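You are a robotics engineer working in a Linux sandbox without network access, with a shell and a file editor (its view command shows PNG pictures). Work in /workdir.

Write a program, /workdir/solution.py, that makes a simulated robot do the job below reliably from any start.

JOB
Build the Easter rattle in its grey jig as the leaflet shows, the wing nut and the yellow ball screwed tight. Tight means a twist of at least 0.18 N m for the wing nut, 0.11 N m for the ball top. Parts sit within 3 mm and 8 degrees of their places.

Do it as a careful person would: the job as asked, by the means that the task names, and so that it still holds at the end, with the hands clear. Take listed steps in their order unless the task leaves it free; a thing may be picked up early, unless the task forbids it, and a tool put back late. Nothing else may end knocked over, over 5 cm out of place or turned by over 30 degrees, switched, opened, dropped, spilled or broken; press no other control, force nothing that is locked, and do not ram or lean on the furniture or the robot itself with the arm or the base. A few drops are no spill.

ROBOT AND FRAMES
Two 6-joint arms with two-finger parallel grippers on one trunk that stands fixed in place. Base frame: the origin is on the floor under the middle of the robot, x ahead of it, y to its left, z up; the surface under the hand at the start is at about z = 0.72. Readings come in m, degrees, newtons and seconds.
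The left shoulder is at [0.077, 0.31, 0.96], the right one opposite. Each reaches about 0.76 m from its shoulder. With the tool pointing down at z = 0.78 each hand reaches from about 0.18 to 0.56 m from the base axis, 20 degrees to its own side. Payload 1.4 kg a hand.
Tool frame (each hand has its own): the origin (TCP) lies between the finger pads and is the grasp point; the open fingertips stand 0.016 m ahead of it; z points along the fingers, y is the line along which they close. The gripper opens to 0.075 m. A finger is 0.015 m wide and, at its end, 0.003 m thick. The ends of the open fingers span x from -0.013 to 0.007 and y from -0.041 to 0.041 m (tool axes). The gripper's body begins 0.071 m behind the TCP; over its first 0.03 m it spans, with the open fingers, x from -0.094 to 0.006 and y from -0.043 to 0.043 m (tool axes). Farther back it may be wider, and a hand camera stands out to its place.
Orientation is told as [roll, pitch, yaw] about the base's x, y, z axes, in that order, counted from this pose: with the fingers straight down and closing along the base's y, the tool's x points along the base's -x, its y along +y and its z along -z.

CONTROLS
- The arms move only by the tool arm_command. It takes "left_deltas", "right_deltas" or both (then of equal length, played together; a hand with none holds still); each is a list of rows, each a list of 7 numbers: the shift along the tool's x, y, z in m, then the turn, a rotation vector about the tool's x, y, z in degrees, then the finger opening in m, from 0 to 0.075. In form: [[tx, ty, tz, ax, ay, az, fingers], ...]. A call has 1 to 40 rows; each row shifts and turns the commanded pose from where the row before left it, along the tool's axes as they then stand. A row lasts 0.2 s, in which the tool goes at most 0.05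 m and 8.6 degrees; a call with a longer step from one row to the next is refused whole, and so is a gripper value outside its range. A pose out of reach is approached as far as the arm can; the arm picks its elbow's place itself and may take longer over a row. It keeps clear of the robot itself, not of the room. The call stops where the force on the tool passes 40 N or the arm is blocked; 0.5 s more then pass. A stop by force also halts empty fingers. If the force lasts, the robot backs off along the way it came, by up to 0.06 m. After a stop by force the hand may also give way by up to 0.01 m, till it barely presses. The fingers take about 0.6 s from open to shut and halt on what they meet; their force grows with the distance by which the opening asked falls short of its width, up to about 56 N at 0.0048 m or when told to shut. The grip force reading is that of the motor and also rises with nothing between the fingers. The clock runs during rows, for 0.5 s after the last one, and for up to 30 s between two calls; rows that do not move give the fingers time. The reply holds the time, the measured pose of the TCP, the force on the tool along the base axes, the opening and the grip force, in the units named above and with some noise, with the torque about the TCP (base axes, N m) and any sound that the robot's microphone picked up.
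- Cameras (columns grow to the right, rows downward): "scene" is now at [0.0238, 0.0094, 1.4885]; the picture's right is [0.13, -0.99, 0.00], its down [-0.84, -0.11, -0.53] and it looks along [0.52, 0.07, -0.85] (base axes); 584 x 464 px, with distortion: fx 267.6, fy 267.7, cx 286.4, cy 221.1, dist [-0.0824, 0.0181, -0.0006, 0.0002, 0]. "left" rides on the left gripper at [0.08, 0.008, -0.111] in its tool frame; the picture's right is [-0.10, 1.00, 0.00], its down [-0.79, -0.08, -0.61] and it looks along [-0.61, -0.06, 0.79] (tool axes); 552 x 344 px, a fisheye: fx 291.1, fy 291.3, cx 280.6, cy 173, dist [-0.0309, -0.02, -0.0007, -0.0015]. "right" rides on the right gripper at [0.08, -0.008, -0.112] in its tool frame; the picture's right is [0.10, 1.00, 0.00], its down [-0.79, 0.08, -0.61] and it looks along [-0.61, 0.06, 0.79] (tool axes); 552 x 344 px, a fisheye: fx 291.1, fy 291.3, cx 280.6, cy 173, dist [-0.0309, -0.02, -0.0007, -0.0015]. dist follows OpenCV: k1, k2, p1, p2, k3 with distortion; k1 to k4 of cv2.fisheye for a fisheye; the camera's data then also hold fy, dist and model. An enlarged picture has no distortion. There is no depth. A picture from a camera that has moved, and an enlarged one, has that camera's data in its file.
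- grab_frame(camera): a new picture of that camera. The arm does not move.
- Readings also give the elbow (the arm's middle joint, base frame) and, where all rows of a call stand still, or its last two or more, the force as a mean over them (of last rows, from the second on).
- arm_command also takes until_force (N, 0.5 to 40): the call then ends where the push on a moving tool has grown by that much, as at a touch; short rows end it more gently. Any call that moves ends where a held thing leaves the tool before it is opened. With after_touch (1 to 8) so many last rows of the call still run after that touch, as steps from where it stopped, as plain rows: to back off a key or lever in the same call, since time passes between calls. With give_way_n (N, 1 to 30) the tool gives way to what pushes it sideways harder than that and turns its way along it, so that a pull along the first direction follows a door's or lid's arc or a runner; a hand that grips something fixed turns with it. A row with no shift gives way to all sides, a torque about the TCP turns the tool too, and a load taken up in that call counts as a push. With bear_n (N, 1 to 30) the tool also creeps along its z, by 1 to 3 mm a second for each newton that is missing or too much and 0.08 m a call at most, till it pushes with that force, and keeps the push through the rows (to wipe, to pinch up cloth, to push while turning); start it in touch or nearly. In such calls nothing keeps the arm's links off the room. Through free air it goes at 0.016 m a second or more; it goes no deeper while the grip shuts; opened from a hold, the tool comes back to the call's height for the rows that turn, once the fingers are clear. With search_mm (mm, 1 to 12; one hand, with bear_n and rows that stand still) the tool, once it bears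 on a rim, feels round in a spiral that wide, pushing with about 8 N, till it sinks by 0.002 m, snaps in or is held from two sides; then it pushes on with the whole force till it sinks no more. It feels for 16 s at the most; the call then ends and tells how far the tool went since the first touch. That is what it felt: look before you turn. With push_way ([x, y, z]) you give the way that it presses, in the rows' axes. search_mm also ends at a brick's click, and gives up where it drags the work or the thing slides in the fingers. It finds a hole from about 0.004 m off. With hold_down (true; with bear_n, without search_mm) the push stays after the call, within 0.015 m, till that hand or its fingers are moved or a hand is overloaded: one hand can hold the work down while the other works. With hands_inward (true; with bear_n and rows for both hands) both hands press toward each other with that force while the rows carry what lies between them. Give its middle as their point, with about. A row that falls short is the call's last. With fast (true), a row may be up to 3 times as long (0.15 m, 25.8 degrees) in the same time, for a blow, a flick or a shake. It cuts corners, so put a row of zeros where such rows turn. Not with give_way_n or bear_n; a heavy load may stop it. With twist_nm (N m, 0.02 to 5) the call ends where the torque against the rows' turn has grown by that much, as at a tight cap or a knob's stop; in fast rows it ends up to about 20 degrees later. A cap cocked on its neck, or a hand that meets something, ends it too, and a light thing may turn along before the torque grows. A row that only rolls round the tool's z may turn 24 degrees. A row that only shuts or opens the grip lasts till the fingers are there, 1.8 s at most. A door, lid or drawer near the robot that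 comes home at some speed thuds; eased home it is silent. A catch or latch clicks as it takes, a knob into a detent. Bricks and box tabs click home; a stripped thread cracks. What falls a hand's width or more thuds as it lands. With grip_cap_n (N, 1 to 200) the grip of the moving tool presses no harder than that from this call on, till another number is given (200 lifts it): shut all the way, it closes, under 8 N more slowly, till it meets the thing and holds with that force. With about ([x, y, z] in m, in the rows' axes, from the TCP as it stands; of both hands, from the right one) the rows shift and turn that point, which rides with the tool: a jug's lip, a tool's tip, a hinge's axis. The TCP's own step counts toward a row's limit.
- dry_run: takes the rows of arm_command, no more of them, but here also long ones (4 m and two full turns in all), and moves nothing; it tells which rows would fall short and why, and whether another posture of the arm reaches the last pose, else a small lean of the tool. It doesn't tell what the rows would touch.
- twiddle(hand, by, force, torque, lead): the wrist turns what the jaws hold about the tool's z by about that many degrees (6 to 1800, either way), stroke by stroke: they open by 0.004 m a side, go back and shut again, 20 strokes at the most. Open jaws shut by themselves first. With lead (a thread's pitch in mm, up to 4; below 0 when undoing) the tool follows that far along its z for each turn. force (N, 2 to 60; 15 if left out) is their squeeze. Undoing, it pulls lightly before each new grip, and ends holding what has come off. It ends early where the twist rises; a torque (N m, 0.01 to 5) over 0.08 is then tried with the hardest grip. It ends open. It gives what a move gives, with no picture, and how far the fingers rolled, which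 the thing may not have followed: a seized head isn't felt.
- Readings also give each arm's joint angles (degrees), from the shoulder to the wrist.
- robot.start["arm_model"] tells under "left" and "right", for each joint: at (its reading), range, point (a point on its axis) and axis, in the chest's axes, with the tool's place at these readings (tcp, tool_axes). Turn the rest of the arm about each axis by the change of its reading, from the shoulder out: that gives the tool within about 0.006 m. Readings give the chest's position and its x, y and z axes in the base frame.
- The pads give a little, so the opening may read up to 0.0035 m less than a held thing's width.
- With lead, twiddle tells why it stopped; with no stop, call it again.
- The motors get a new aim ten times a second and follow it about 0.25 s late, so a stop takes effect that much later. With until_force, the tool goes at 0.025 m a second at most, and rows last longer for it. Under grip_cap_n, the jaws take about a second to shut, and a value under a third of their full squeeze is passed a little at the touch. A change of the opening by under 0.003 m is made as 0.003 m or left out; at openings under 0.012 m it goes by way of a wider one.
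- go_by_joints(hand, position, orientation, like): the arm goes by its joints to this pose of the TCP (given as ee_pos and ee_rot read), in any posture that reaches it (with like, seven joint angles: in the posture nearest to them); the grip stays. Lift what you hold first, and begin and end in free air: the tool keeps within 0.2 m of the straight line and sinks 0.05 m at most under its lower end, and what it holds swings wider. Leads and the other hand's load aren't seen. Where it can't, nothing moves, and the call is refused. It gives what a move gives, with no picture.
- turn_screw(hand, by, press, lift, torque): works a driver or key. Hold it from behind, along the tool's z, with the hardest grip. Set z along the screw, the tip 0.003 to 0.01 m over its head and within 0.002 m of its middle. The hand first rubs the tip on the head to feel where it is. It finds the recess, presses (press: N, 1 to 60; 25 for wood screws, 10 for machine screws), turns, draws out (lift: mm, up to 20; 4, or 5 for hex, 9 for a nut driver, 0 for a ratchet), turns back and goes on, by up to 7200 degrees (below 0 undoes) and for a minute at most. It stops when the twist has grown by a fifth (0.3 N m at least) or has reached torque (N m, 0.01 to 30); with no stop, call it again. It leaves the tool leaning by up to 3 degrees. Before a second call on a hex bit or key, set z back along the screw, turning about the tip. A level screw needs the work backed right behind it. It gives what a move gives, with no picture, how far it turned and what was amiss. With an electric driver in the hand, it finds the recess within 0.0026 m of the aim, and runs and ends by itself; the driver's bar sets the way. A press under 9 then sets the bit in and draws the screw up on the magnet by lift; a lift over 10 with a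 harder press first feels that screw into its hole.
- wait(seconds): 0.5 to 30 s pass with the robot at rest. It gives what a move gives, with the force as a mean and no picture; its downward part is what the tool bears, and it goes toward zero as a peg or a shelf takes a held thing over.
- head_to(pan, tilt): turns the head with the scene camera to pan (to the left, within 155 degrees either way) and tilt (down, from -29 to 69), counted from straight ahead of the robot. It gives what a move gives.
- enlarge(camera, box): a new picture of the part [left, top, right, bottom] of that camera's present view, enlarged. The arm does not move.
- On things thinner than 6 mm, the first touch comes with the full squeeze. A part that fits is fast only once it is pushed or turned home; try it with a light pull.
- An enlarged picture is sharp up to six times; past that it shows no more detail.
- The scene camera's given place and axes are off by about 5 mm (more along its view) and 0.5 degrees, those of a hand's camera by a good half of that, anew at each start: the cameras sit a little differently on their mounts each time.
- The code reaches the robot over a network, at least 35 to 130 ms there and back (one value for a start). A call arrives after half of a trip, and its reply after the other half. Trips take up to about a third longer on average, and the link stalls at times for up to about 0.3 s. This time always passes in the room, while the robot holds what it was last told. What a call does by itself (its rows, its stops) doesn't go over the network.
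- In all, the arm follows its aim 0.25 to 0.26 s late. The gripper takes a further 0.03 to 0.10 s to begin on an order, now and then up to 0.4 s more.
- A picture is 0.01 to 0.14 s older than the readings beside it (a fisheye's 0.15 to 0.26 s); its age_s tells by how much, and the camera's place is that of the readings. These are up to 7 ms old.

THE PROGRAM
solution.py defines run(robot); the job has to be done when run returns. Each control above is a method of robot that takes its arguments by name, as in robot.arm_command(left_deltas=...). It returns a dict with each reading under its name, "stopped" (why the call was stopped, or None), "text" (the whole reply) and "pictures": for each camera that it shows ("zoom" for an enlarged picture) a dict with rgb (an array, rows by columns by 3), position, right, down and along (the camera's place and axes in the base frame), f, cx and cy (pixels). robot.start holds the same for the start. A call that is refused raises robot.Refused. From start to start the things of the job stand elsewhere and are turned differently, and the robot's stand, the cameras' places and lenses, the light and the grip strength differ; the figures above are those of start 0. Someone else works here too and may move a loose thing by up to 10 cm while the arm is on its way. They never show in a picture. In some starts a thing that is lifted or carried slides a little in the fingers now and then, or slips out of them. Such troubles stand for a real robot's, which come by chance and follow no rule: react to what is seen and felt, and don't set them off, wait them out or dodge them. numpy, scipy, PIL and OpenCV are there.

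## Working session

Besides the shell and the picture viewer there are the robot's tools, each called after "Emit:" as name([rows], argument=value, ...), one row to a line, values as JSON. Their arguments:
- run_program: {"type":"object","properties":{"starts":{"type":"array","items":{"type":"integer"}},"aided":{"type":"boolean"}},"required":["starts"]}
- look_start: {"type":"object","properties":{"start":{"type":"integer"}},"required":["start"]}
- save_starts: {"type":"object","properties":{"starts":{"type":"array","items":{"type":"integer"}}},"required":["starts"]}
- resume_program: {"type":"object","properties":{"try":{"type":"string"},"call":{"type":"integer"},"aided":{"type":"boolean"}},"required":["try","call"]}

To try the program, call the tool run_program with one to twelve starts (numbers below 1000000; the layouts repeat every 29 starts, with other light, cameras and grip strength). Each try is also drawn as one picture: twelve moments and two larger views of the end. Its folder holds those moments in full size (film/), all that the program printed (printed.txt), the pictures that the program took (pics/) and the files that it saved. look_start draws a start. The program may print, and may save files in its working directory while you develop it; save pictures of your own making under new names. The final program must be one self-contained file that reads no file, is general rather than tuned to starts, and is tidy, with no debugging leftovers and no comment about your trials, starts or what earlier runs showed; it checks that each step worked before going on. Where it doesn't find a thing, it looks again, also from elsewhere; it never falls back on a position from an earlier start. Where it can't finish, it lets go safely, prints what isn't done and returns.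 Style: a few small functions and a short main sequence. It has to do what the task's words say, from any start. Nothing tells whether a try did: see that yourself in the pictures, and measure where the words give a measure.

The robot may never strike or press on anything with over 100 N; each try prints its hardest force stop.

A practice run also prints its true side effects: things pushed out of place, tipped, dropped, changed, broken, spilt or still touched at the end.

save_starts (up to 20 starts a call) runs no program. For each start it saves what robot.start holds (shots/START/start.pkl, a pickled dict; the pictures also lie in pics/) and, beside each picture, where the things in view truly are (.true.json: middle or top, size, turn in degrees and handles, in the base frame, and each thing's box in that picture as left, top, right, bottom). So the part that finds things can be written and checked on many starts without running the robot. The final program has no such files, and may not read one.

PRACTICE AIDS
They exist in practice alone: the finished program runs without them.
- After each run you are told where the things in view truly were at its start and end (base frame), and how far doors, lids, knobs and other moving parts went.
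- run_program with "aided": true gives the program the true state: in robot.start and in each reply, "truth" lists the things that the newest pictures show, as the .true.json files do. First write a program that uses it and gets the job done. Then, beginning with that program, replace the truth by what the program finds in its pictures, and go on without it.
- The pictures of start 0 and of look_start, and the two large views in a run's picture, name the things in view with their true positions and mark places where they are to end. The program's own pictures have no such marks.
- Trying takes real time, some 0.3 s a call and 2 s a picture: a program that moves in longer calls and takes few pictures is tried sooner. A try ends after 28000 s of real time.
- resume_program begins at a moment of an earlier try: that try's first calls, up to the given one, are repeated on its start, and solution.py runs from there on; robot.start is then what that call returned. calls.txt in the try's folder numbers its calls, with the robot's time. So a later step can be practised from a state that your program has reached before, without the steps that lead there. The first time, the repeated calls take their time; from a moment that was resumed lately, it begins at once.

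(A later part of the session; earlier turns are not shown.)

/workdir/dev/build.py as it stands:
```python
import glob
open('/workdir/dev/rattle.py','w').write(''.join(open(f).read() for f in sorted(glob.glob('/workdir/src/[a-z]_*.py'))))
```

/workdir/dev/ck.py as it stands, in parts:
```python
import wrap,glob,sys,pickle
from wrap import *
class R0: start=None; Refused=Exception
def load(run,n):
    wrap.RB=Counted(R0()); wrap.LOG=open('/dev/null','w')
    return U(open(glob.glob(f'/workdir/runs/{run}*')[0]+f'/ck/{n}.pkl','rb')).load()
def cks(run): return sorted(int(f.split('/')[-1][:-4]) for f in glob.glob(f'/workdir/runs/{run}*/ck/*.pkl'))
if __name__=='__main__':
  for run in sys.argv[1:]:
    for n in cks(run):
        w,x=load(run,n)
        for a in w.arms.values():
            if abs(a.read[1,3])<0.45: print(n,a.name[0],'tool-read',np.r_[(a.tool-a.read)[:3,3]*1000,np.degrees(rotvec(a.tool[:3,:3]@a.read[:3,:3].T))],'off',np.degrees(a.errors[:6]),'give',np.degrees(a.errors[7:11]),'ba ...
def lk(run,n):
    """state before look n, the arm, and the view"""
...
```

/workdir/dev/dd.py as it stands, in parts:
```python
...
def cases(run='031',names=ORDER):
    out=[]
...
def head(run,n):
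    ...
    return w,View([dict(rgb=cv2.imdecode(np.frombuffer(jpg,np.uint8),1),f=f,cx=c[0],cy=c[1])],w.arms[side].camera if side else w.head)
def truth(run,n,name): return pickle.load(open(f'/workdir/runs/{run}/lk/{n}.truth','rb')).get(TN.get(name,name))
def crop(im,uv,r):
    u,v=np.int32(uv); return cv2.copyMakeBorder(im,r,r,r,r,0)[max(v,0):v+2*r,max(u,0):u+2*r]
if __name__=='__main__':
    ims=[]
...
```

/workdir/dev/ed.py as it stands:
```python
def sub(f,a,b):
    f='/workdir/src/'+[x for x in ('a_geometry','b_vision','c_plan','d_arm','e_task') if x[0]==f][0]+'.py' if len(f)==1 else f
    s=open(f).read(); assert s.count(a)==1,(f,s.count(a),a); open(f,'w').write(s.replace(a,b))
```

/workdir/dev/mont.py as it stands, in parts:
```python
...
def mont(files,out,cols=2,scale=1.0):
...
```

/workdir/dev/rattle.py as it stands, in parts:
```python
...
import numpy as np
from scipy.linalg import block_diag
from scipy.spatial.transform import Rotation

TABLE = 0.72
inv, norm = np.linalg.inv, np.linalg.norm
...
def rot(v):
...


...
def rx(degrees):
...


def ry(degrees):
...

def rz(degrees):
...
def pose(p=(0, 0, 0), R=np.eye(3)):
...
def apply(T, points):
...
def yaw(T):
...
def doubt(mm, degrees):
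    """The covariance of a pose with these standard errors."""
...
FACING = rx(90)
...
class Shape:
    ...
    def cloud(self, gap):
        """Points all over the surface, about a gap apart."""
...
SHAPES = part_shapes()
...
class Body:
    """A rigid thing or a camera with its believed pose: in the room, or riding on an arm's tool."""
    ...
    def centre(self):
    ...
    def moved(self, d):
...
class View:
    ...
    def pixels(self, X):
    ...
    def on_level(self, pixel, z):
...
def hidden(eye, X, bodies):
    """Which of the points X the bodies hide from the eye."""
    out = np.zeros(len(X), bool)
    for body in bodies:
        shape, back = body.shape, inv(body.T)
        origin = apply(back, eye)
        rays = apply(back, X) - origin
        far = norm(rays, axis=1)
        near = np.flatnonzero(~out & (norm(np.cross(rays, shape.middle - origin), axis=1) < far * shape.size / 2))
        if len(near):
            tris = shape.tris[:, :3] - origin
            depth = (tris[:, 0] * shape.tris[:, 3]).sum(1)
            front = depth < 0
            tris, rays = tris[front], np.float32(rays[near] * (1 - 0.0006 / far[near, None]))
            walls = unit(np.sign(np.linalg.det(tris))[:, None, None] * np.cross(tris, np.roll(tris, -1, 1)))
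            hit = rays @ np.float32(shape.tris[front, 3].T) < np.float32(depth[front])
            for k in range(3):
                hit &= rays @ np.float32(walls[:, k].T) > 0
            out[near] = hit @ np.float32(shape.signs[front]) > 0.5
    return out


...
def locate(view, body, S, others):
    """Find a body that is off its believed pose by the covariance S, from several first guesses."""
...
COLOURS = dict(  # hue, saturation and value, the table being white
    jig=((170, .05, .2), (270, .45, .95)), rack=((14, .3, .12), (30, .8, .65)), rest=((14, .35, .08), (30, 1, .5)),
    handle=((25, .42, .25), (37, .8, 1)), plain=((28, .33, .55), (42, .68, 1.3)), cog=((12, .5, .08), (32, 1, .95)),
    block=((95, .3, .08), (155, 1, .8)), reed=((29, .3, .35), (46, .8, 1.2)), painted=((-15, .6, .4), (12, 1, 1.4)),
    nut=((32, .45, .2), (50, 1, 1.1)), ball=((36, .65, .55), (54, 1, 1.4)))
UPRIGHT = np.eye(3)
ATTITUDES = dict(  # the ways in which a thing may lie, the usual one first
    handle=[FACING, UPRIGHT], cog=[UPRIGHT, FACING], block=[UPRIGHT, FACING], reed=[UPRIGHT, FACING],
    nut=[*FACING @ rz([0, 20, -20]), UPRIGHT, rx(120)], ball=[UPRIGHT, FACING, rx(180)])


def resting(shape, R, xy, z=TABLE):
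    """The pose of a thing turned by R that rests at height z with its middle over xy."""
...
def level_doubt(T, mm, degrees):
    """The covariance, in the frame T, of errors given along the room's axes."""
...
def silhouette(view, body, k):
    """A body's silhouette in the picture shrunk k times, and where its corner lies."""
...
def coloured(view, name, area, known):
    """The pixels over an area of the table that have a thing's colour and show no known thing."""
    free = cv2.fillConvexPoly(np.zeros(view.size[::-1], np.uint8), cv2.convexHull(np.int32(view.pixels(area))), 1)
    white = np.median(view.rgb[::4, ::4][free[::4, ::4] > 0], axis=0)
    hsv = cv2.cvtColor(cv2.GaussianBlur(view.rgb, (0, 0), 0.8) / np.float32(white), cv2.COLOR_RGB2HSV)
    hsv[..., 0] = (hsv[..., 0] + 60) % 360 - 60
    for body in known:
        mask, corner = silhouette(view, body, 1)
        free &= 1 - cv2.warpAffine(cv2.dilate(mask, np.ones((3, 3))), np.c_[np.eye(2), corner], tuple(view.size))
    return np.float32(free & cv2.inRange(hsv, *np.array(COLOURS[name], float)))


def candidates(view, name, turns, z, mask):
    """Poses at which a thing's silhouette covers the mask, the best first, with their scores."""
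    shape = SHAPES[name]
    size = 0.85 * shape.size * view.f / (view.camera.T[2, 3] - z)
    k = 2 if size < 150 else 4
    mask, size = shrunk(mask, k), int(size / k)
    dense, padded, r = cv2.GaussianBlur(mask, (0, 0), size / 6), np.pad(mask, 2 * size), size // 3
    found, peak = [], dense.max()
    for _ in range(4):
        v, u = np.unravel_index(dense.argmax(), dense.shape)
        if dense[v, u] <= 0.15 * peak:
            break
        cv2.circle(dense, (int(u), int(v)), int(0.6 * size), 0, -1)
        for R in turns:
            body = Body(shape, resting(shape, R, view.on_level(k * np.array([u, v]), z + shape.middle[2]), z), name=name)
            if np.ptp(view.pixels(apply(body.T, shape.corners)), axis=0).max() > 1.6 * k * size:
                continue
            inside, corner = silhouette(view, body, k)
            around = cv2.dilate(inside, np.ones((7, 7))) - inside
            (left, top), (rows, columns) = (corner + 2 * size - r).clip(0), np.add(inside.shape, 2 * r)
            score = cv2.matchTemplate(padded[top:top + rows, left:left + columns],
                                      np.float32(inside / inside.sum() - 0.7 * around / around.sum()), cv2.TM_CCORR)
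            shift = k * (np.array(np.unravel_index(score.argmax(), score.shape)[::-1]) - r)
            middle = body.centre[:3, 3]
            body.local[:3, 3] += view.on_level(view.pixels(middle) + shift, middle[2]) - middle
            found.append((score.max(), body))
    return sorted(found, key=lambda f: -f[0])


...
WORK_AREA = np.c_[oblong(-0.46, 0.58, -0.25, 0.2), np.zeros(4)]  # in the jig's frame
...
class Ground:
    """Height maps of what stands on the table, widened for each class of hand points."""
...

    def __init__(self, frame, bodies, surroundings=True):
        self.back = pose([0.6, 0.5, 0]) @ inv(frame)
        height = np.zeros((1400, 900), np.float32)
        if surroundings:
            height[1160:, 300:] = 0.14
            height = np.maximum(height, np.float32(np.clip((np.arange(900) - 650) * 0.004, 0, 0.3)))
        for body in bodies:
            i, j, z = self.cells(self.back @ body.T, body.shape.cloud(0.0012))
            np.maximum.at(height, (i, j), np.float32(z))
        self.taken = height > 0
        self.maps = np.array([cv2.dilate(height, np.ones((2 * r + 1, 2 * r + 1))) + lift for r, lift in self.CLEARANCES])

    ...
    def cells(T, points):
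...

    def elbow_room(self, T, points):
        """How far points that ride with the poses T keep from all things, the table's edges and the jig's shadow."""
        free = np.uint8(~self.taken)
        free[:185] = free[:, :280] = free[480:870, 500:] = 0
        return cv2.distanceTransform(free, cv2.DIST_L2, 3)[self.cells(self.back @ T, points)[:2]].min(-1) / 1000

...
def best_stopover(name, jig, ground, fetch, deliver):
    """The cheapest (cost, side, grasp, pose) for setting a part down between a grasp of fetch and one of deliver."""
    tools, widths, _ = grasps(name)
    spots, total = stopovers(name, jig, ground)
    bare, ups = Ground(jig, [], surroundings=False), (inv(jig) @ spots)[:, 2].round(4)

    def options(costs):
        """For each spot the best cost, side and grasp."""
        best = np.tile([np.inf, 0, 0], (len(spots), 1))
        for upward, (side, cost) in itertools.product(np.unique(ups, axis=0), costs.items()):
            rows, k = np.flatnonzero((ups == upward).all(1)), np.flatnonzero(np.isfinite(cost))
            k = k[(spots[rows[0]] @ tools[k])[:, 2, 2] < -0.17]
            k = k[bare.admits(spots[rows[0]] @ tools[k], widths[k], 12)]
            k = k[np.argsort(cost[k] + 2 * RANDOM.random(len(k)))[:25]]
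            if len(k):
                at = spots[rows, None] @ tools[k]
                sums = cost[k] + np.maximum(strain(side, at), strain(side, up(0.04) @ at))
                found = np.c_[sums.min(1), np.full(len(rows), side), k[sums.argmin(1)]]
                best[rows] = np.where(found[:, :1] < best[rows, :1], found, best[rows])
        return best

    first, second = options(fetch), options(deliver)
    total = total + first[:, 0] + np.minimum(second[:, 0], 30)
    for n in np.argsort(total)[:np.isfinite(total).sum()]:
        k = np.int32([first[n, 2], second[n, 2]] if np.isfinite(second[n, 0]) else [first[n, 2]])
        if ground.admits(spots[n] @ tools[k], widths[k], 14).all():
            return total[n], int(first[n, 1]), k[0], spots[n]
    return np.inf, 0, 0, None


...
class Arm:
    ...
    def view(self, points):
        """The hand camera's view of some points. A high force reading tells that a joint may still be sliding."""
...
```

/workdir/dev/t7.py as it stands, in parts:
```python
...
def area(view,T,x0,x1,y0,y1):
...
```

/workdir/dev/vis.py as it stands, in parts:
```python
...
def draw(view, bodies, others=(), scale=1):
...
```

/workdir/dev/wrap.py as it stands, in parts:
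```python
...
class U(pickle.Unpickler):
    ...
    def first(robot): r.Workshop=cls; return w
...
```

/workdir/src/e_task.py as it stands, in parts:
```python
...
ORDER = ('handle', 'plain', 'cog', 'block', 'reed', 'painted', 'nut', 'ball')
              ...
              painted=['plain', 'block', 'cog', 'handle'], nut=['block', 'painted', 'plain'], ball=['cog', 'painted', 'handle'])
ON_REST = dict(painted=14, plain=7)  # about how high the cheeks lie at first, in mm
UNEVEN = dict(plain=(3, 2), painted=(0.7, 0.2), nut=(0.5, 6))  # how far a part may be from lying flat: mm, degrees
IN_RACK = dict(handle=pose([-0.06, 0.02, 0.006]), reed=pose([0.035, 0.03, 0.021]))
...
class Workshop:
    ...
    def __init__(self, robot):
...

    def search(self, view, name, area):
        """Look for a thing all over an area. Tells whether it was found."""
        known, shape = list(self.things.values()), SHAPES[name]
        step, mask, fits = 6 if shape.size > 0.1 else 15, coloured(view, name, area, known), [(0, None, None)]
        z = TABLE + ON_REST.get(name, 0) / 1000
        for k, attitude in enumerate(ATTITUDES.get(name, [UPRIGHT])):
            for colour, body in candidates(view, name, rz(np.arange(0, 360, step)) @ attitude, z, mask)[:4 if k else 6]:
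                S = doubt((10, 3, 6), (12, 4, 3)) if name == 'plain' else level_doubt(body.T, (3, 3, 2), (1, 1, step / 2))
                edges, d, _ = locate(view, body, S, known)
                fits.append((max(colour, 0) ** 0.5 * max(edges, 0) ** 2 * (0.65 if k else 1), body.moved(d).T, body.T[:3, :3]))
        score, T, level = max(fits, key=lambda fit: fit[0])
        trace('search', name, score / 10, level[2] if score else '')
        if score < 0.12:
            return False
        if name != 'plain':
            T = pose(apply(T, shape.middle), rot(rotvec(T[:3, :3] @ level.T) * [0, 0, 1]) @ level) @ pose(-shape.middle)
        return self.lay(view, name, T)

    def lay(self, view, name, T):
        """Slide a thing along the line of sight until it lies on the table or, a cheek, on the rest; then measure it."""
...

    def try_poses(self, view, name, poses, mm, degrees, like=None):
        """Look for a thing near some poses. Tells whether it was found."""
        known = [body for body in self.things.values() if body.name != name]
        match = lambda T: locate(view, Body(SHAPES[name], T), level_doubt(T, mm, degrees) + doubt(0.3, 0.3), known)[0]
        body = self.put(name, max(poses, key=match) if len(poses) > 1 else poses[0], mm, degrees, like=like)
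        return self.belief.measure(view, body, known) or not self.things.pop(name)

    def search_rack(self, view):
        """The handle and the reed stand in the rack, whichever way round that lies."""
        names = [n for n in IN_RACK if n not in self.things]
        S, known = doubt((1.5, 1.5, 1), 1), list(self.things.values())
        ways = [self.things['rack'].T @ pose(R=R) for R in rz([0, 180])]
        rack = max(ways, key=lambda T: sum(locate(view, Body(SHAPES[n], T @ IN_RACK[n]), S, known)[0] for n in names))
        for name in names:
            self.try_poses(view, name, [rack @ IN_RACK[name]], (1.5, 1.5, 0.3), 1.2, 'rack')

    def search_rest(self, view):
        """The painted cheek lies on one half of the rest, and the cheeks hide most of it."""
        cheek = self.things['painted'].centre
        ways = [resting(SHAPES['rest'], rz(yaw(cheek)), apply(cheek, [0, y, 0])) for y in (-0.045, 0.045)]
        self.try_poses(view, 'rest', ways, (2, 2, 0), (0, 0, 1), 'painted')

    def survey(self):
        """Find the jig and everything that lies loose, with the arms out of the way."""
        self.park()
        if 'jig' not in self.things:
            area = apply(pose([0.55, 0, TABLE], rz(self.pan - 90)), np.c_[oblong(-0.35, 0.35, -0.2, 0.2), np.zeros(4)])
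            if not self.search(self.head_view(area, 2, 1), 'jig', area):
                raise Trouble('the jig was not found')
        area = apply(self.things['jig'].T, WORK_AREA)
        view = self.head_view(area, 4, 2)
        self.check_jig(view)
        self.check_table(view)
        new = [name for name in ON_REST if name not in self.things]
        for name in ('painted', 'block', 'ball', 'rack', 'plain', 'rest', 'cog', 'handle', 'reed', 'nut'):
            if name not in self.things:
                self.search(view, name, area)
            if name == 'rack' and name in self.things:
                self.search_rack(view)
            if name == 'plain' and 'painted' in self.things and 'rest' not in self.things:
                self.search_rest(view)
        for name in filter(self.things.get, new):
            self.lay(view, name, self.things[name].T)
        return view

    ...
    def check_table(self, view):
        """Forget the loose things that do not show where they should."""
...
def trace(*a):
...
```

View /tmp/a.png

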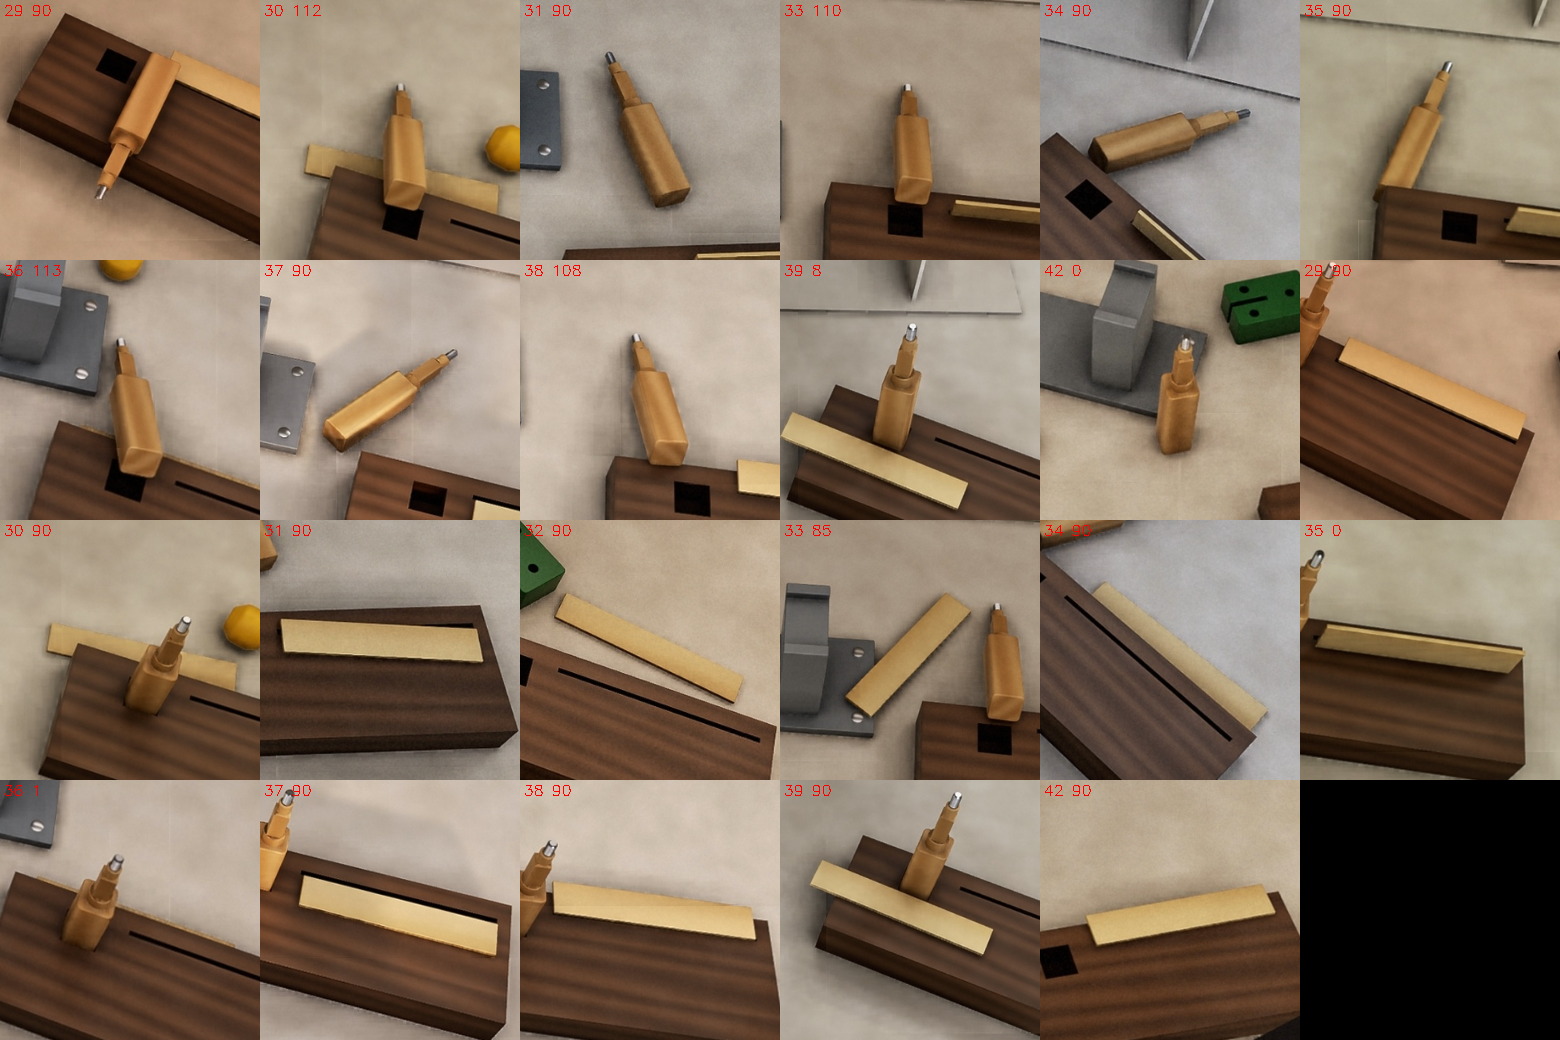

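```bash
cd /workdir/dev; export PYTHONPATH=.:$PYTHONPATH; cp -r ../src ../src_v031; cat > /tmp/e5.py <<'EOF'
from ed import sub
sub('a','from scipy.linalg import block_diag\n','from scipy.linalg import block_diag\nfrom scipy.optimize import linprog\n')
sub('b','''ATTITUDES = dict(  # the ways in which a thing may lie, the usual one first
    handle=[FACING, UPRIGHT], cog=[UPRIGHT, FACING], block=[UPRIGHT, FACING], reed=[UPRIGHT, FACING],
    nut=[*FACING @ rz([0, 20, -20]), UPRIGHT, rx(120)], ball=[UPRIGHT, FACING, rx(180)])
''','''ATTITUDES = dict(  # the ways in which a thing may lie, the usual one first
    handle=rx([90, 0]), plain=rx([0, 180, 110, -110]), cog=rx([0, 90]), block=[*rx([0, 90]), *ry([90, -90])], reed=rx([90, 0]),
    painted=rx([0, 180, 90, -90]), nut=[*FACING @ rz([0, 20, -20]), *rx([0, 120, 180])], ball=rx([0, 90, 130, 180, 60]))
''')
sub('b','''    for body in known:
        mask, corner = silhouette(view, body, 1)
        free &= 1 - cv2.warpAffine(cv2.dilate(mask, np.ones((3, 3))), np.c_[np.eye(2), corner], tuple(view.size))
    return np.float32(free & cv2.inRange(hsv, *np.array(COLOURS[name], float)))
''','''    like = lambda name: cv2.inRange(hsv, *np.array(COLOURS[name], float))
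    for body in known:
        mask, corner = silhouette(view, body, 1)
        mask = cv2.warpAffine(mask, np.c_[np.eye(2), corner], tuple(view.size))
        free &= 1 - cv2.dilate(mask & like(body.name) if body.shape.size > 0.15 else mask, np.ones((3, 3)))
    return np.float32(free & like(name))


def stencil(view, body, k):
    """Weights for a mask that should fill a body's silhouette and end at its rim; and where their corner lies."""
    inside, corner = silhouette(view, body, k)
    rim = cv2.dilate(inside, np.ones((7, 7))) - inside
    return np.float32(inside / inside.sum() - 0.7 * rim / rim.sum()), corner


def coverage(view, body, mask):
    weights, corner = stencil(view, body, 1)
    return (weights * cv2.warpAffine(mask, np.c_[np.eye(2), -corner], weights.shape[::-1])).sum()
''')
sub('b','''            inside, corner = silhouette(view, body, k)
            around = cv2.dilate(inside, np.ones((7, 7))) - inside
            (left, top), (rows, columns) = (corner + 2 * size - r).clip(0), np.add(inside.shape, 2 * r)
            score = cv2.matchTemplate(padded[top:top + rows, left:left + columns],
                                      np.float32(inside / inside.sum() - 0.7 * around / around.sum()), cv2.TM_CCORR)
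''','''            weights, corner = stencil(view, body, k)
            (left, top), (rows, columns) = (corner + 2 * size - r).clip(0), np.add(weights.shape, 2 * r)
            score = cv2.matchTemplate(padded[top:top + rows, left:left + columns], weights, cv2.TM_CCORR)
''')
sub('b','''covers the mask, the best first, with their scores."""''','''covers the mask, the best first."""''')
sub('b','''            found.append((score.max(), body))
    return sorted(found, key=lambda f: -f[0])''','''            found.append((score.max(), body.T))
    return [T for _, T in sorted(found, key=lambda f: -f[0])]''')
sub('c','''        if surroundings:
            height[1160:, 300:] = 0.14
            height = np.maximum(height, np.float32(np.clip((np.arange(900) - 650) * 0.004, 0, 0.3)))
        for body in bodies:
            i, j, z = self.cells(self.back @ body.T, body.shape.cloud(0.0012))
            np.maximum.at(height, (i, j), np.float32(z))
''','''        for body in bodies:
            i, j, z = self.cells(self.back @ body.T, body.shape.cloud(0.0012))
            np.maximum.at(height, (i, j), np.float32(z))
        self.beds = cv2.erode(cv2.dilate(height, np.ones((5, 5))), np.ones((11, 11)))
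        if bodies:  # the next workplace, and the leaflets behind the work
            height[1160:, 300:] = 0.14
            height = np.maximum(height, np.float32(np.clip((np.arange(900) - 650) * 0.004, 0, 0.3)))
''')
sub('c','def __init__(self, frame, bodies, surroundings=True):','def __init__(self, frame, bodies):')
sub('c','Ground(jig, [], surroundings=False)','Ground(jig, [])')
sub('c','''    def elbow_room(''','''    def bed(self, view, shape, T, lift, tip):
        """Lift a thing along the line of sight, and let it sink and tip (radians a step) until it rests."""
        R, middle, points = T[:3, :3], apply(T, shape.middle), np.r_[shape.corners, shape.cloud(0.004)] - shape.middle
        pixel, z = view.pixels(middle), middle[2] + lift
        for _ in range(4):
            i, j, height = self.cells(self.back @ pose(view.on_level(pixel, z), R), points)
            x, y, _ = R @ points.T
            rise, *turn = linprog([1, 0, 0], np.c_[-np.ones_like(x), -y, x], height - self.beds[i, j],
                                  bounds=[(None, None), (-tip, tip), (-tip, tip)]).x
            R, z = rot([*turn, 0]) @ R, z + rise
        return pose(view.on_level(pixel, z), R) @ pose(-shape.middle)

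    def elbow_room(''')
s=open('/workdir/src/e_task.py').read()
a=s.index('    def search(self'); b=s.index('    def try_poses(')
s=s[:a]+'''    def guesses(self, view, name, area):
        """The poses that a thing's colour suggests: (likelihood, pose, doubt of its height and tilt, mask of its colour)."""
        shape, ground, long = SHAPES[name], self.ground(), SHAPES[name].size > 0.1
        for k, attitude in enumerate(ATTITUDES.get(name, [UPRIGHT])):
            if k < 2:
                mask = coloured(view, 'plain' if name == 'painted' and k else name, area, self.things.values())
            turns, uneven = rz(np.arange(0, 360, 6 if long else 15)) @ attitude, UNEVEN.get(name, (0, 0))
            for T in candidates(view, name, turns, TABLE + ON_REST.get(name, 0), mask)[:4 if k else 6]:
                if not self.tried.get(name):
                    yield 0.65 if k else 1, T, uneven, mask
                    continue
                for lift in (0, 0.04, 0.12):
                    last, T = T, ground.bed(view, shape, T, lift, 0.2 * long)
                    if not lift or norm(T - last) > 0.002:
                        flat = abs(T[2] - resting(shape, attitude, np.zeros(2))[2]).max() < 0.001
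                        yield 0.85 if k else 1, T, uneven if flat else (3, 3), mask
        if name in IN_RACK and 'rack' in self.things:
            for R in rz([0, 180]):
                yield 1 if self.tried[name] else 3, self.things['rack'].T @ pose(R=R) @ IN_RACK[name], (0.3, 1.2), mask

    def search(self, view, name, area):
        """Look for a thing all over an area. Tells whether it was found."""
        fits = [(0,)]
        for likelihood, T, (height, tilt), mask in self.guesses(view, name, area):
            body, S = Body(SHAPES[name], T), level_doubt(T, (3, 3, height + 0.1), (tilt + 0.1, tilt + 0.1, 0.3 / SHAPES[name].size + 1))
            edges, d, _ = locate(view, body, S + doubt((10, 0, 0), (12, 4, 0)) * (name == 'plain'), self.things.values())
            body = body.moved(d)
            fits.append((likelihood * max(coverage(view, body, mask), 0) ** 0.5 * max(edges, 0) ** 2, body.T, height, tilt))
        score, *best = max(fits, key=lambda fit: fit[0])
        trace('search', name, score / 10, best[0][2, :3] if score else '')
        if score < 0.12:
            return False
        T, height, tilt = best
        return self.try_poses(view, name, [T], (6, 6, height), (tilt, tilt, 2))

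'''+s[b:]
a=s.index('    def search_rack('); b=s.index('    def search_rest(')
s=s[:a]+s[b:]
open('/workdir/src/e_task.py','w').write(s)
sub('e','''            if name == 'rack' and name in self.things:
                self.search_rack(view)
''','')
sub('e','''        new = [name for name in ON_REST if name not in self.things]
''','''        tossed = 'plain' not in self.things and not self.tried['plain']
''')
sub('e','''        for name in filter(self.things.get, new):
            self.lay(view, name, self.things[name].T)
''','''        if tossed and 'plain' in self.things:
            T = self.ground('plain').bed(view, SHAPES['plain'], self.things['plain'].T, 0, 0)
            self.try_poses(view, 'plain', [T], (6, 6, 3), 2)
''')
sub('e',"ON_REST = dict(painted=14, plain=7)  # about how high the cheeks lie at first, in mm","ON_REST = dict(painted=0.014, plain=0.007)  # about how high the cheeks lie at first")
EOF
python /tmp/e5.py; python build.py; cat > t30.py <<'EOF'
"""finder on drop data"""
from dd import *
import time
from multiprocessing import Pool
def one(c):
    run,n,name=c
    w,v=head(run,n); t=truth(run,n,name); TR=pickle.load(open(f'/workdir/runs/{run}/lk/{n}.truth','rb'))
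    if t['centre'][2]<.5: return None
    off=lambda k: (w.things[k].centre[:3,3]-TR[TN[k]]['centre'])*1000
    for k in ORDER:
        if k in w.things and (norm(off(k))>15 or k=='reed' and abs(TR[TN[k]]['tilt']-np.degrees(np.arccos(w.things[k].T[2,2])))>30): del w.things[k]
    E=np.median([off(k) for k in ORDER if k in w.things],0)*[1,1,0]
    sc=[]; r.trace=lambda *a: sc.append(a[2]*10); t0=time.time()
    w.check_table(v) if 0 else 0
    ok=w.search(v,name,apply(w.things['jig'].T,WORK_AREA))
    s=f"{name} {run[9:]} {sc[0]:.2f} {time.time()-t0:.0f}s tilt {t['tilt']}"
    bad=True
    if ok:
        tl=np.degrees(np.arccos(w.things[name].T[2,2].clip(-1,1))); s+=f" / {tl:.0f} err {(off(name)-E).round()}"
        dt=abs(tl-t['tilt']); dt=min(dt,abs(180-tl-t['tilt'])) if name in('cog','block','reed') else dt
        bad=dt>6 or norm(off(name)-E)>6
    im=cv2.resize(crop(dbg.draw(v,[w.things[name]] if ok else []),v.pixels(np.array(t['centre'])+E/1000),int(SHAPES[name].size*v.f*.8)),(260,260)).copy()
    cv2.putText(im,f"{name} {run[9:]} {t['tilt']}",(3,15),0,.5,(0,0,255),1)
    return s,bad,im,sc[0],name
if __name__=='__main__':
    R=[x for x in Pool(2).map(one,cases(names=sys.argv[1:] or ORDER)) if x]
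    for s,bad,*_ in R:
        if bad: print(s)
    for n in ORDER: print(n,'good',np.sort([int(x[3]*100) for x in R if x[4]==n and not x[1]]))
    mont([x[2] for x in R if x[1]],'/tmp/a.png',6,1)
EOF
export OMP_NUM_THREADS=1 OPENBLAS_NUM_THREADS=1; time python t30.py
```

```text
handle 29 0.10 3s tilt 90
handle 30 0.03 2s tilt 112
handle 33 0.15 2s tilt 110 / 90 err [-43.  -4. -13.]
handle 36 0.13 2s tilt 113 / 90 err [-25. -14. -15.]
handle 38 0.09 2s tilt 108
handle 39 0.53 2s tilt 8 / 8 err [ 13.  -6. -13.]
plain 30 0.38 4s tilt 110 / 107 err [6. 1. 5.]
plain 32 0.41 3s tilt 19 / 20 err [ 3.  7. -5.]
plain 34 0.58 4s tilt 6 / 5 err [ 8.  3. -6.]
reed 29 0.04 2s tilt 90
reed 30 0.19 2s tilt 90 / 90 err [-16. 753.   0.]
reed 31 0.38 1s tilt 90
reed 32 0.06 2s tilt 90
reed 33 0.57 2s tilt 85 / 90 err [ 2. -0. -5.]
reed 35 1.27 2s tilt 0 / 2 err [ 4. -8. -9.]
reed 36 0.04 2s tilt 1
reed 37 0.03 2s tilt 90
reed 38 0.35 2s tilt 90 / 90 err [ 17. -13. -29.]
reed 39 0.32 2s tilt 90 / 90 err [ 24.  -8. -29.]
reed 42 0.10 2s tilt 90
painted 30 0.37 3s tilt 0 / 1 err [-4. -2. 12.]
painted 33 0.18 4s tilt 14 / 0 err [-2. -4. -2.]
painted 42 0.45 3s tilt 0 / 0 err [ 6. -3. -0.]
nut 30 0.34 3s tilt 120 / 104 err [-3.  2.  1.]
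nut 33 0.04 3s tilt 120
nut 36 0.02 3s tilt 0
ball 30 0.53 3s tilt 90 / 90 err [-6. -2.  1.]
ball 32 0.80 2s tilt 90 / 0 err [ 0. -2. -0.]
ball 37 0.44 2s tilt 90 / 0 err [ 1. -1. -0.]
handle good [12 22 33 42 45]
plain good [25 43 44 46 53 53 55 56 57]
cog good [37 39 44 45 47 47 48 49 49 49 49 51]
block good [38 39 41 42 69 70 73 74 79 80]
reed good [42]
painted good [41 46 48 49 49 51 52 53 59]
nut good [24 26 26 27 30 36 38]
ball good [50 68 68 75 75 76 79 82]
real	2m8.051s
user	4m0.069s
sys	0m4.226s
```

View /tmp/a.png

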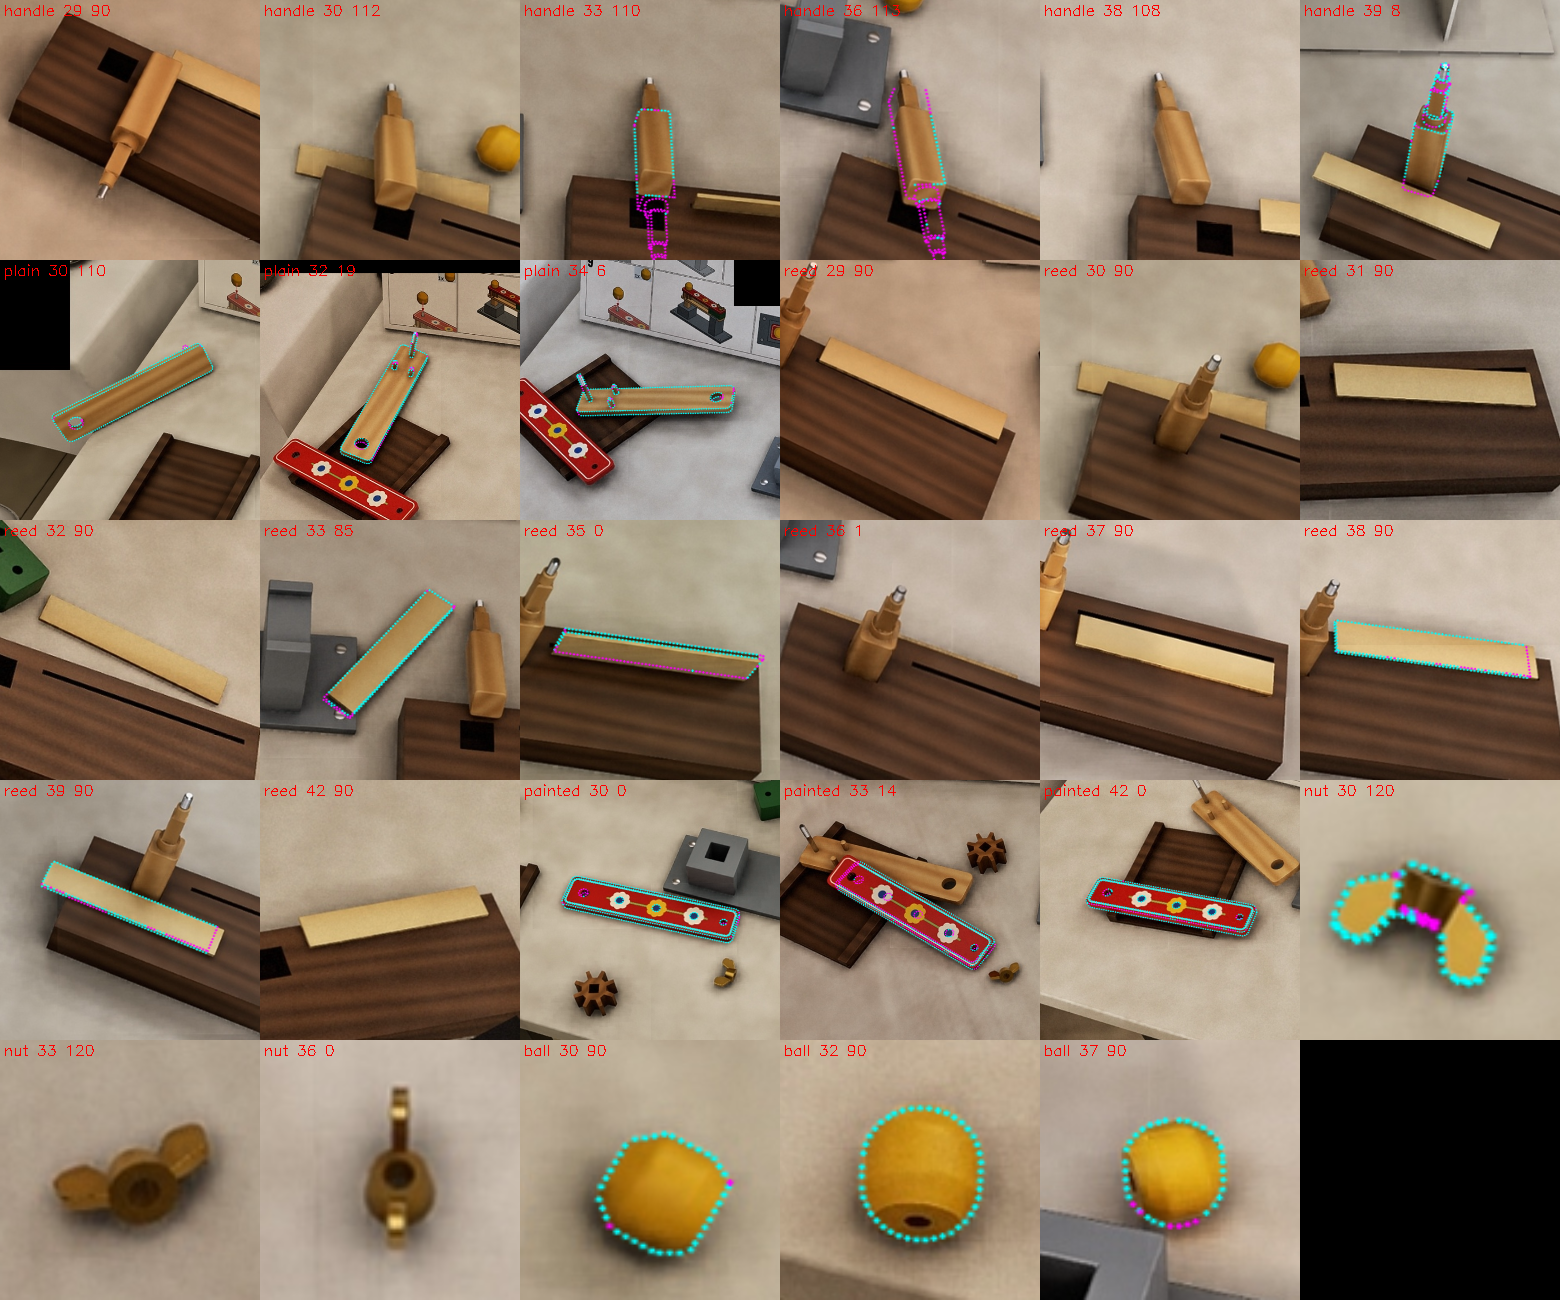

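```bash
cd /workdir/dev; export PYTHONPATH=.:$PYTHONPATH OMP_NUM_THREADS=1 OPENBLAS_NUM_THREADS=1; sed -i 's/    w.check_table(v) if 0 else 0/    w.tried[name]=[0]/' t30.py; time python t30.py handle reed painted plain; cat > t31.py <<'EOF'
from dd import *
for run,n,name in cases(names=sys.argv[1:]):
    w,v=head(run,n); t=truth(run,n,name); TR=pickle.load(open(f'/workdir/runs/{run}/lk/{n}.truth','rb'))
    E=np.median([(w.things[k].centre[:3,3]-TR[TN[k]]['centre']) for k in ORDER if k in w.things],0)*[1,1,0]
    area=apply(w.things['jig'].T,WORK_AREA)
    free = cv2.fillConvexPoly(np.zeros(v.size[::-1], np.uint8), cv2.convexHull(np.int32(v.pixels(area))), 1)
    white = np.median(v.rgb[::4, ::4][free[::4, ::4] > 0], axis=0)
    p=crop(v.rgb,v.pixels(t['centre']+E),4 if name=='reed' else 8)
    h=cv2.cvtColor(cv2.GaussianBlur(p,(0,0),.8)/np.float32(white),cv2.COLOR_RGB2HSV).reshape(-1,3)*[1,100,100]
    print(name,run[9:],white,np.percentile(h,[20,80],axis=0).round().astype(int).tolist())
EOF
python t31.py reed nut
```

```text
handle 30 0.11 3s tilt 112
handle 33 0.38 4s tilt 110 / 110 err [ 2. -2. -5.]
handle 39 0.17 3s tilt 8 / 8 err [ 13.  -6. -13.]
plain 30 0.47 6s tilt 110 / 108 err [7. 2. 4.]
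plain 32 0.43 8s tilt 19 / 20 err [ 3.  6. -5.]
plain 34 0.29 8s tilt 6 / 173 err [ -4.  -9. -37.]
plain 42 0.36 7s tilt 110 / 110 err [ 7. -2. -2.]
reed 29 0.04 2s tilt 90
reed 30 0.19 2s tilt 90 / 90 err [-16. 753.   0.]
reed 32 0.08 2s tilt 90
reed 35 0.63 3s tilt 0 / 1 err [ 4. -8. -9.]
reed 36 0.04 2s tilt 1
reed 37 0.04 2s tilt 90
reed 42 0.13 2s tilt 90 / 0 err [404. 333. -19.]
painted 42 0.41 5s tilt 0 / 7 err [ 5. -2.  1.]
handle good [16 17 29 33 40 40 42 45]
plain good [45 46 50 52 54 55 55 58]
cog good []
block good []
reed good [36 42 46 55 66]
painted good [40 48 48 48 52 52 52 53 54 56 62]
nut good []
ball good []
reed 29 [183. 150. 121.] [[49, 24, 117], [49, 25, 118]]
reed 30 [180. 164. 141.] [[42, 32, 104], [43, 34, 107]]
reed 31 [163. 154. 142.] [[43, 28, 120], [45, 29, 121]]
reed 32 [183. 160. 134.] [[47, 26, 110], [50, 30, 113]]
reed 33 [165. 146. 128.] [[44, 35, 106], [45, 37, 108]]
reed 34 [168. 164. 163.] [[40, 29, 106], [43, 31, 110]]
reed 35 [167. 157. 133.] [[37, 44, 76], [39, 46, 86]]
reed 36 [184. 168. 153.] [[22, 46, 42], [23, 48, 44]]
reed 37 [189. 175. 162.] [[46, 24, 120], [47, 25, 122]]
reed 38 [197. 181. 164.] [[46, 26, 113], [47, 27, 114]]
reed 39 [169. 159. 146.] [[41, 33, 110], [43, 34, 111]]
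reed 42 [182. 163. 139.] [[48, 28, 111], [49, 32, 113]]
nut 29 [183. 149. 121.] [[34, 40, 62], [38, 79, 73]]
nut 30 [179. 164. 141.] [[36, 58, 32], [39, 91, 53]]
nut 31 [163. 154. 143.] [[21, 2, 44], [260, 83, 69]]
nut 32 [182. 160. 134.] [[34, 29, 53], [43, 87, 88]]
nut 33 [165. 146. 128.] [[37, 54, 36], [38, 90, 77]]
nut 34 [168. 164. 162.] [[29, 19, 27], [44, 82, 60]]
nut 36 [184. 168. 152.] [[33, 53, 29], [38, 81, 59]]
nut 37 [189. 175. 162.] [[23, 32, 17], [38, 85, 56]]
nut 38 [197. 181. 164.] [[32, 55, 24], [40, 83, 63]]
nut 39 [169. 159. 146.] [[30, 65, 32], [40, 82, 71]]
real	1m59.484s
user	3m52.759s
sys	0m2.868s
```

```bash
cd /workdir/dev; export PYTHONPATH=.:$PYTHONPATH OMP_NUM_THREADS=1 OPENBLAS_NUM_THREADS=1; python - <<'EOF'
from ed import sub
sub('b','reed=((29, .3, .35), (46, .8, 1.2))','reed=((29, .19, .35), (54, .8, 1.35))')
EOF
python build.py; cat > t32.py <<'EOF'
from dd import *
ims=[]
for name,st in zip(sys.argv[1::2],sys.argv[2::2]):
    run,n,_=[c for c in cases(names=[name]) if c[0].endswith(st)][0]
    w,v=head(run,n); t=truth(run,n,name); w.tried[name]=[0]; TR=pickle.load(open(f'/workdir/runs/{run}/lk/{n}.truth','rb'))
    off=lambda k: (w.things[k].centre[:3,3]-TR[TN[k]]['centre'])*1000
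    for k in ORDER:
        if k in w.things and (norm(off(k))>15): del w.things[k]
    E=np.median([off(k) for k in ORDER if k in w.things],0)*[1,1,0]
    print(name,st,t['tilt'],t['yaw'],'missing',set(SHAPES)-set(w.things))
    for l,T,(h,tl),mask in w.guesses(v,name,apply(w.things['jig'].T,WORK_AREA)):
        b=Body(SHAPES[name],T); e=(b.centre[:3,3]-t['centre'])*1000-E
        if norm(e)<40:
            S=level_doubt(T,(3,3,h+.1),(tl+.1,tl+.1,.3/b.shape.size+1))+doubt((10, 0, 0), (12, 4, 0)) * (name == 'plain'); s,d,_=locate(v,b,S,w.things.values())
            print('  ',e.round(),(T[2,:3]*100).round(),round(yaw(T)),h,f'{s:.2f} {coverage(v,b.moved(d),mask):.2f}')
    R=int(SHAPES[name].size*v.f*.8); uv=v.pixels(np.array(t['centre'])+E/1000)
    ims+=[cv2.resize(crop(x,uv,R),(260,260)) for x in (v.rgb[...,::-1],np.uint8(np.dstack([mask]*3)*255))]
mont(ims,'/tmp/a.png',4,1)
EOF
python t32.py plain 34 handle 30 nut 33 nut 36
```

```text
plain 34 6 105.0 missing {'plain'}
   [ 5. -3.  0.] [-3. 75. 66.] 108 3 0.44 0.34
   [11.  2. -8.] [ -1. 100. -10.] 103 3 0.40 0.75
   [ 25.  13. -28.] [ 16.  63. -76.] 101 3 0.24 0.54
   [ 4. -0.  0.] [  3. -75.  66.] -72 3 0.24 0.39
   [10.  5. -8.] [  1. -99. -10.] -75 3 0.39 0.75
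   [ 6.  1. -2.] [ -3. -59.  81.] -79 3 0.27 0.58
   [ 1. -2.  5.] [-14. -84.  52.] -78 3 0.24 0.33
   [ 14.   8. -13.] [  9. -95. -29.] -81 3 0.35 0.72
   [ 4. -0.  1.] [-3. 73. 68.] 102 3 0.73 0.83
   [10.  4. -7.] [ -3. 100.  -7.] 100 3 0.38 0.80
   [ 23.  15. -26.] [ 14.  65. -74.] 98 3 0.23 0.56
   [-3. -5.  6.] [-9. 79. 60.] 116 3 0.36 0.39
   [  8.   4. -10.] [ 14.  98. -12.] 111 3 0.44 0.75
   [ 21.  14. -28.] [ 18.  56. -81.] 106 3 0.25 0.28
   [-1. -3.  3.] [  5. -77.  63.] -66 3 0.25 0.39
   [ 8.  4. -9.] [-14. -99. -10.] -71 3 0.43 0.75
   [ 21.  14. -29.] [ 14. -51. -85.] -71 3 0.17 0.49
   [ -6.  -4. -33.] [ 22.  -0. -98.] -72 3 0.61 0.81
   [ -6.  -4. -32.] [ 27.  -0. -96.] 109 3 0.56 0.76
   [ -4. -10. -32.] [ 27.   0. -96.] 103 3 0.34 0.60
   [ -4. -10. -33.] [ 22.  -0. -98.] -78 3 0.62 0.82
   [-16. -10. -29.] [ 16.  41. -90.] -75 3 0.57 0.81
   [-13.  -8. -33.] [ 22.  -0. -98.] -80 3 0.57 0.81
   [-15. -12. -29.] [ 16.  40. -90.] -69 3 0.53 0.81
   [-13. -11. -33.] [ 22.   0. -98.] -74 3 0.59 0.81
   [-13. -11. -33.] [ 22.  -0. -98.] -74 3 0.58 0.81
   [ 24.   3. -29.] [ 21.  42. -88.] 103 3 0.23 0.18
   [-15.  -9. -30.] [ 24. -25. -94.] 116 3 0.50 0.73
   [-14.  -8. -32.] [ 27.   0. -96.] 121 3 0.44 0.73
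   [ 24.  10. -30.] [ 18. -29. -94.] -66 3 0.17 0.10
   [ 25.   4. -30.] [ 17. -34. -92.] -75 3 0.30 0.82
   [-20.  -5. -30.] [ 23. -31. -92.] 110 3 0.50 0.74
   [-19.  -4. -32.] [ 27.   0. -96.] 115 3 0.47 0.73
handle 30 112 -88.0 missing {'plain', 'handle', 'reed'}
nut 33 120 -61.0 missing {'nut', 'handle'}
nut 36 0 14.0 missing {'handle', 'nut', 'reed'}
```

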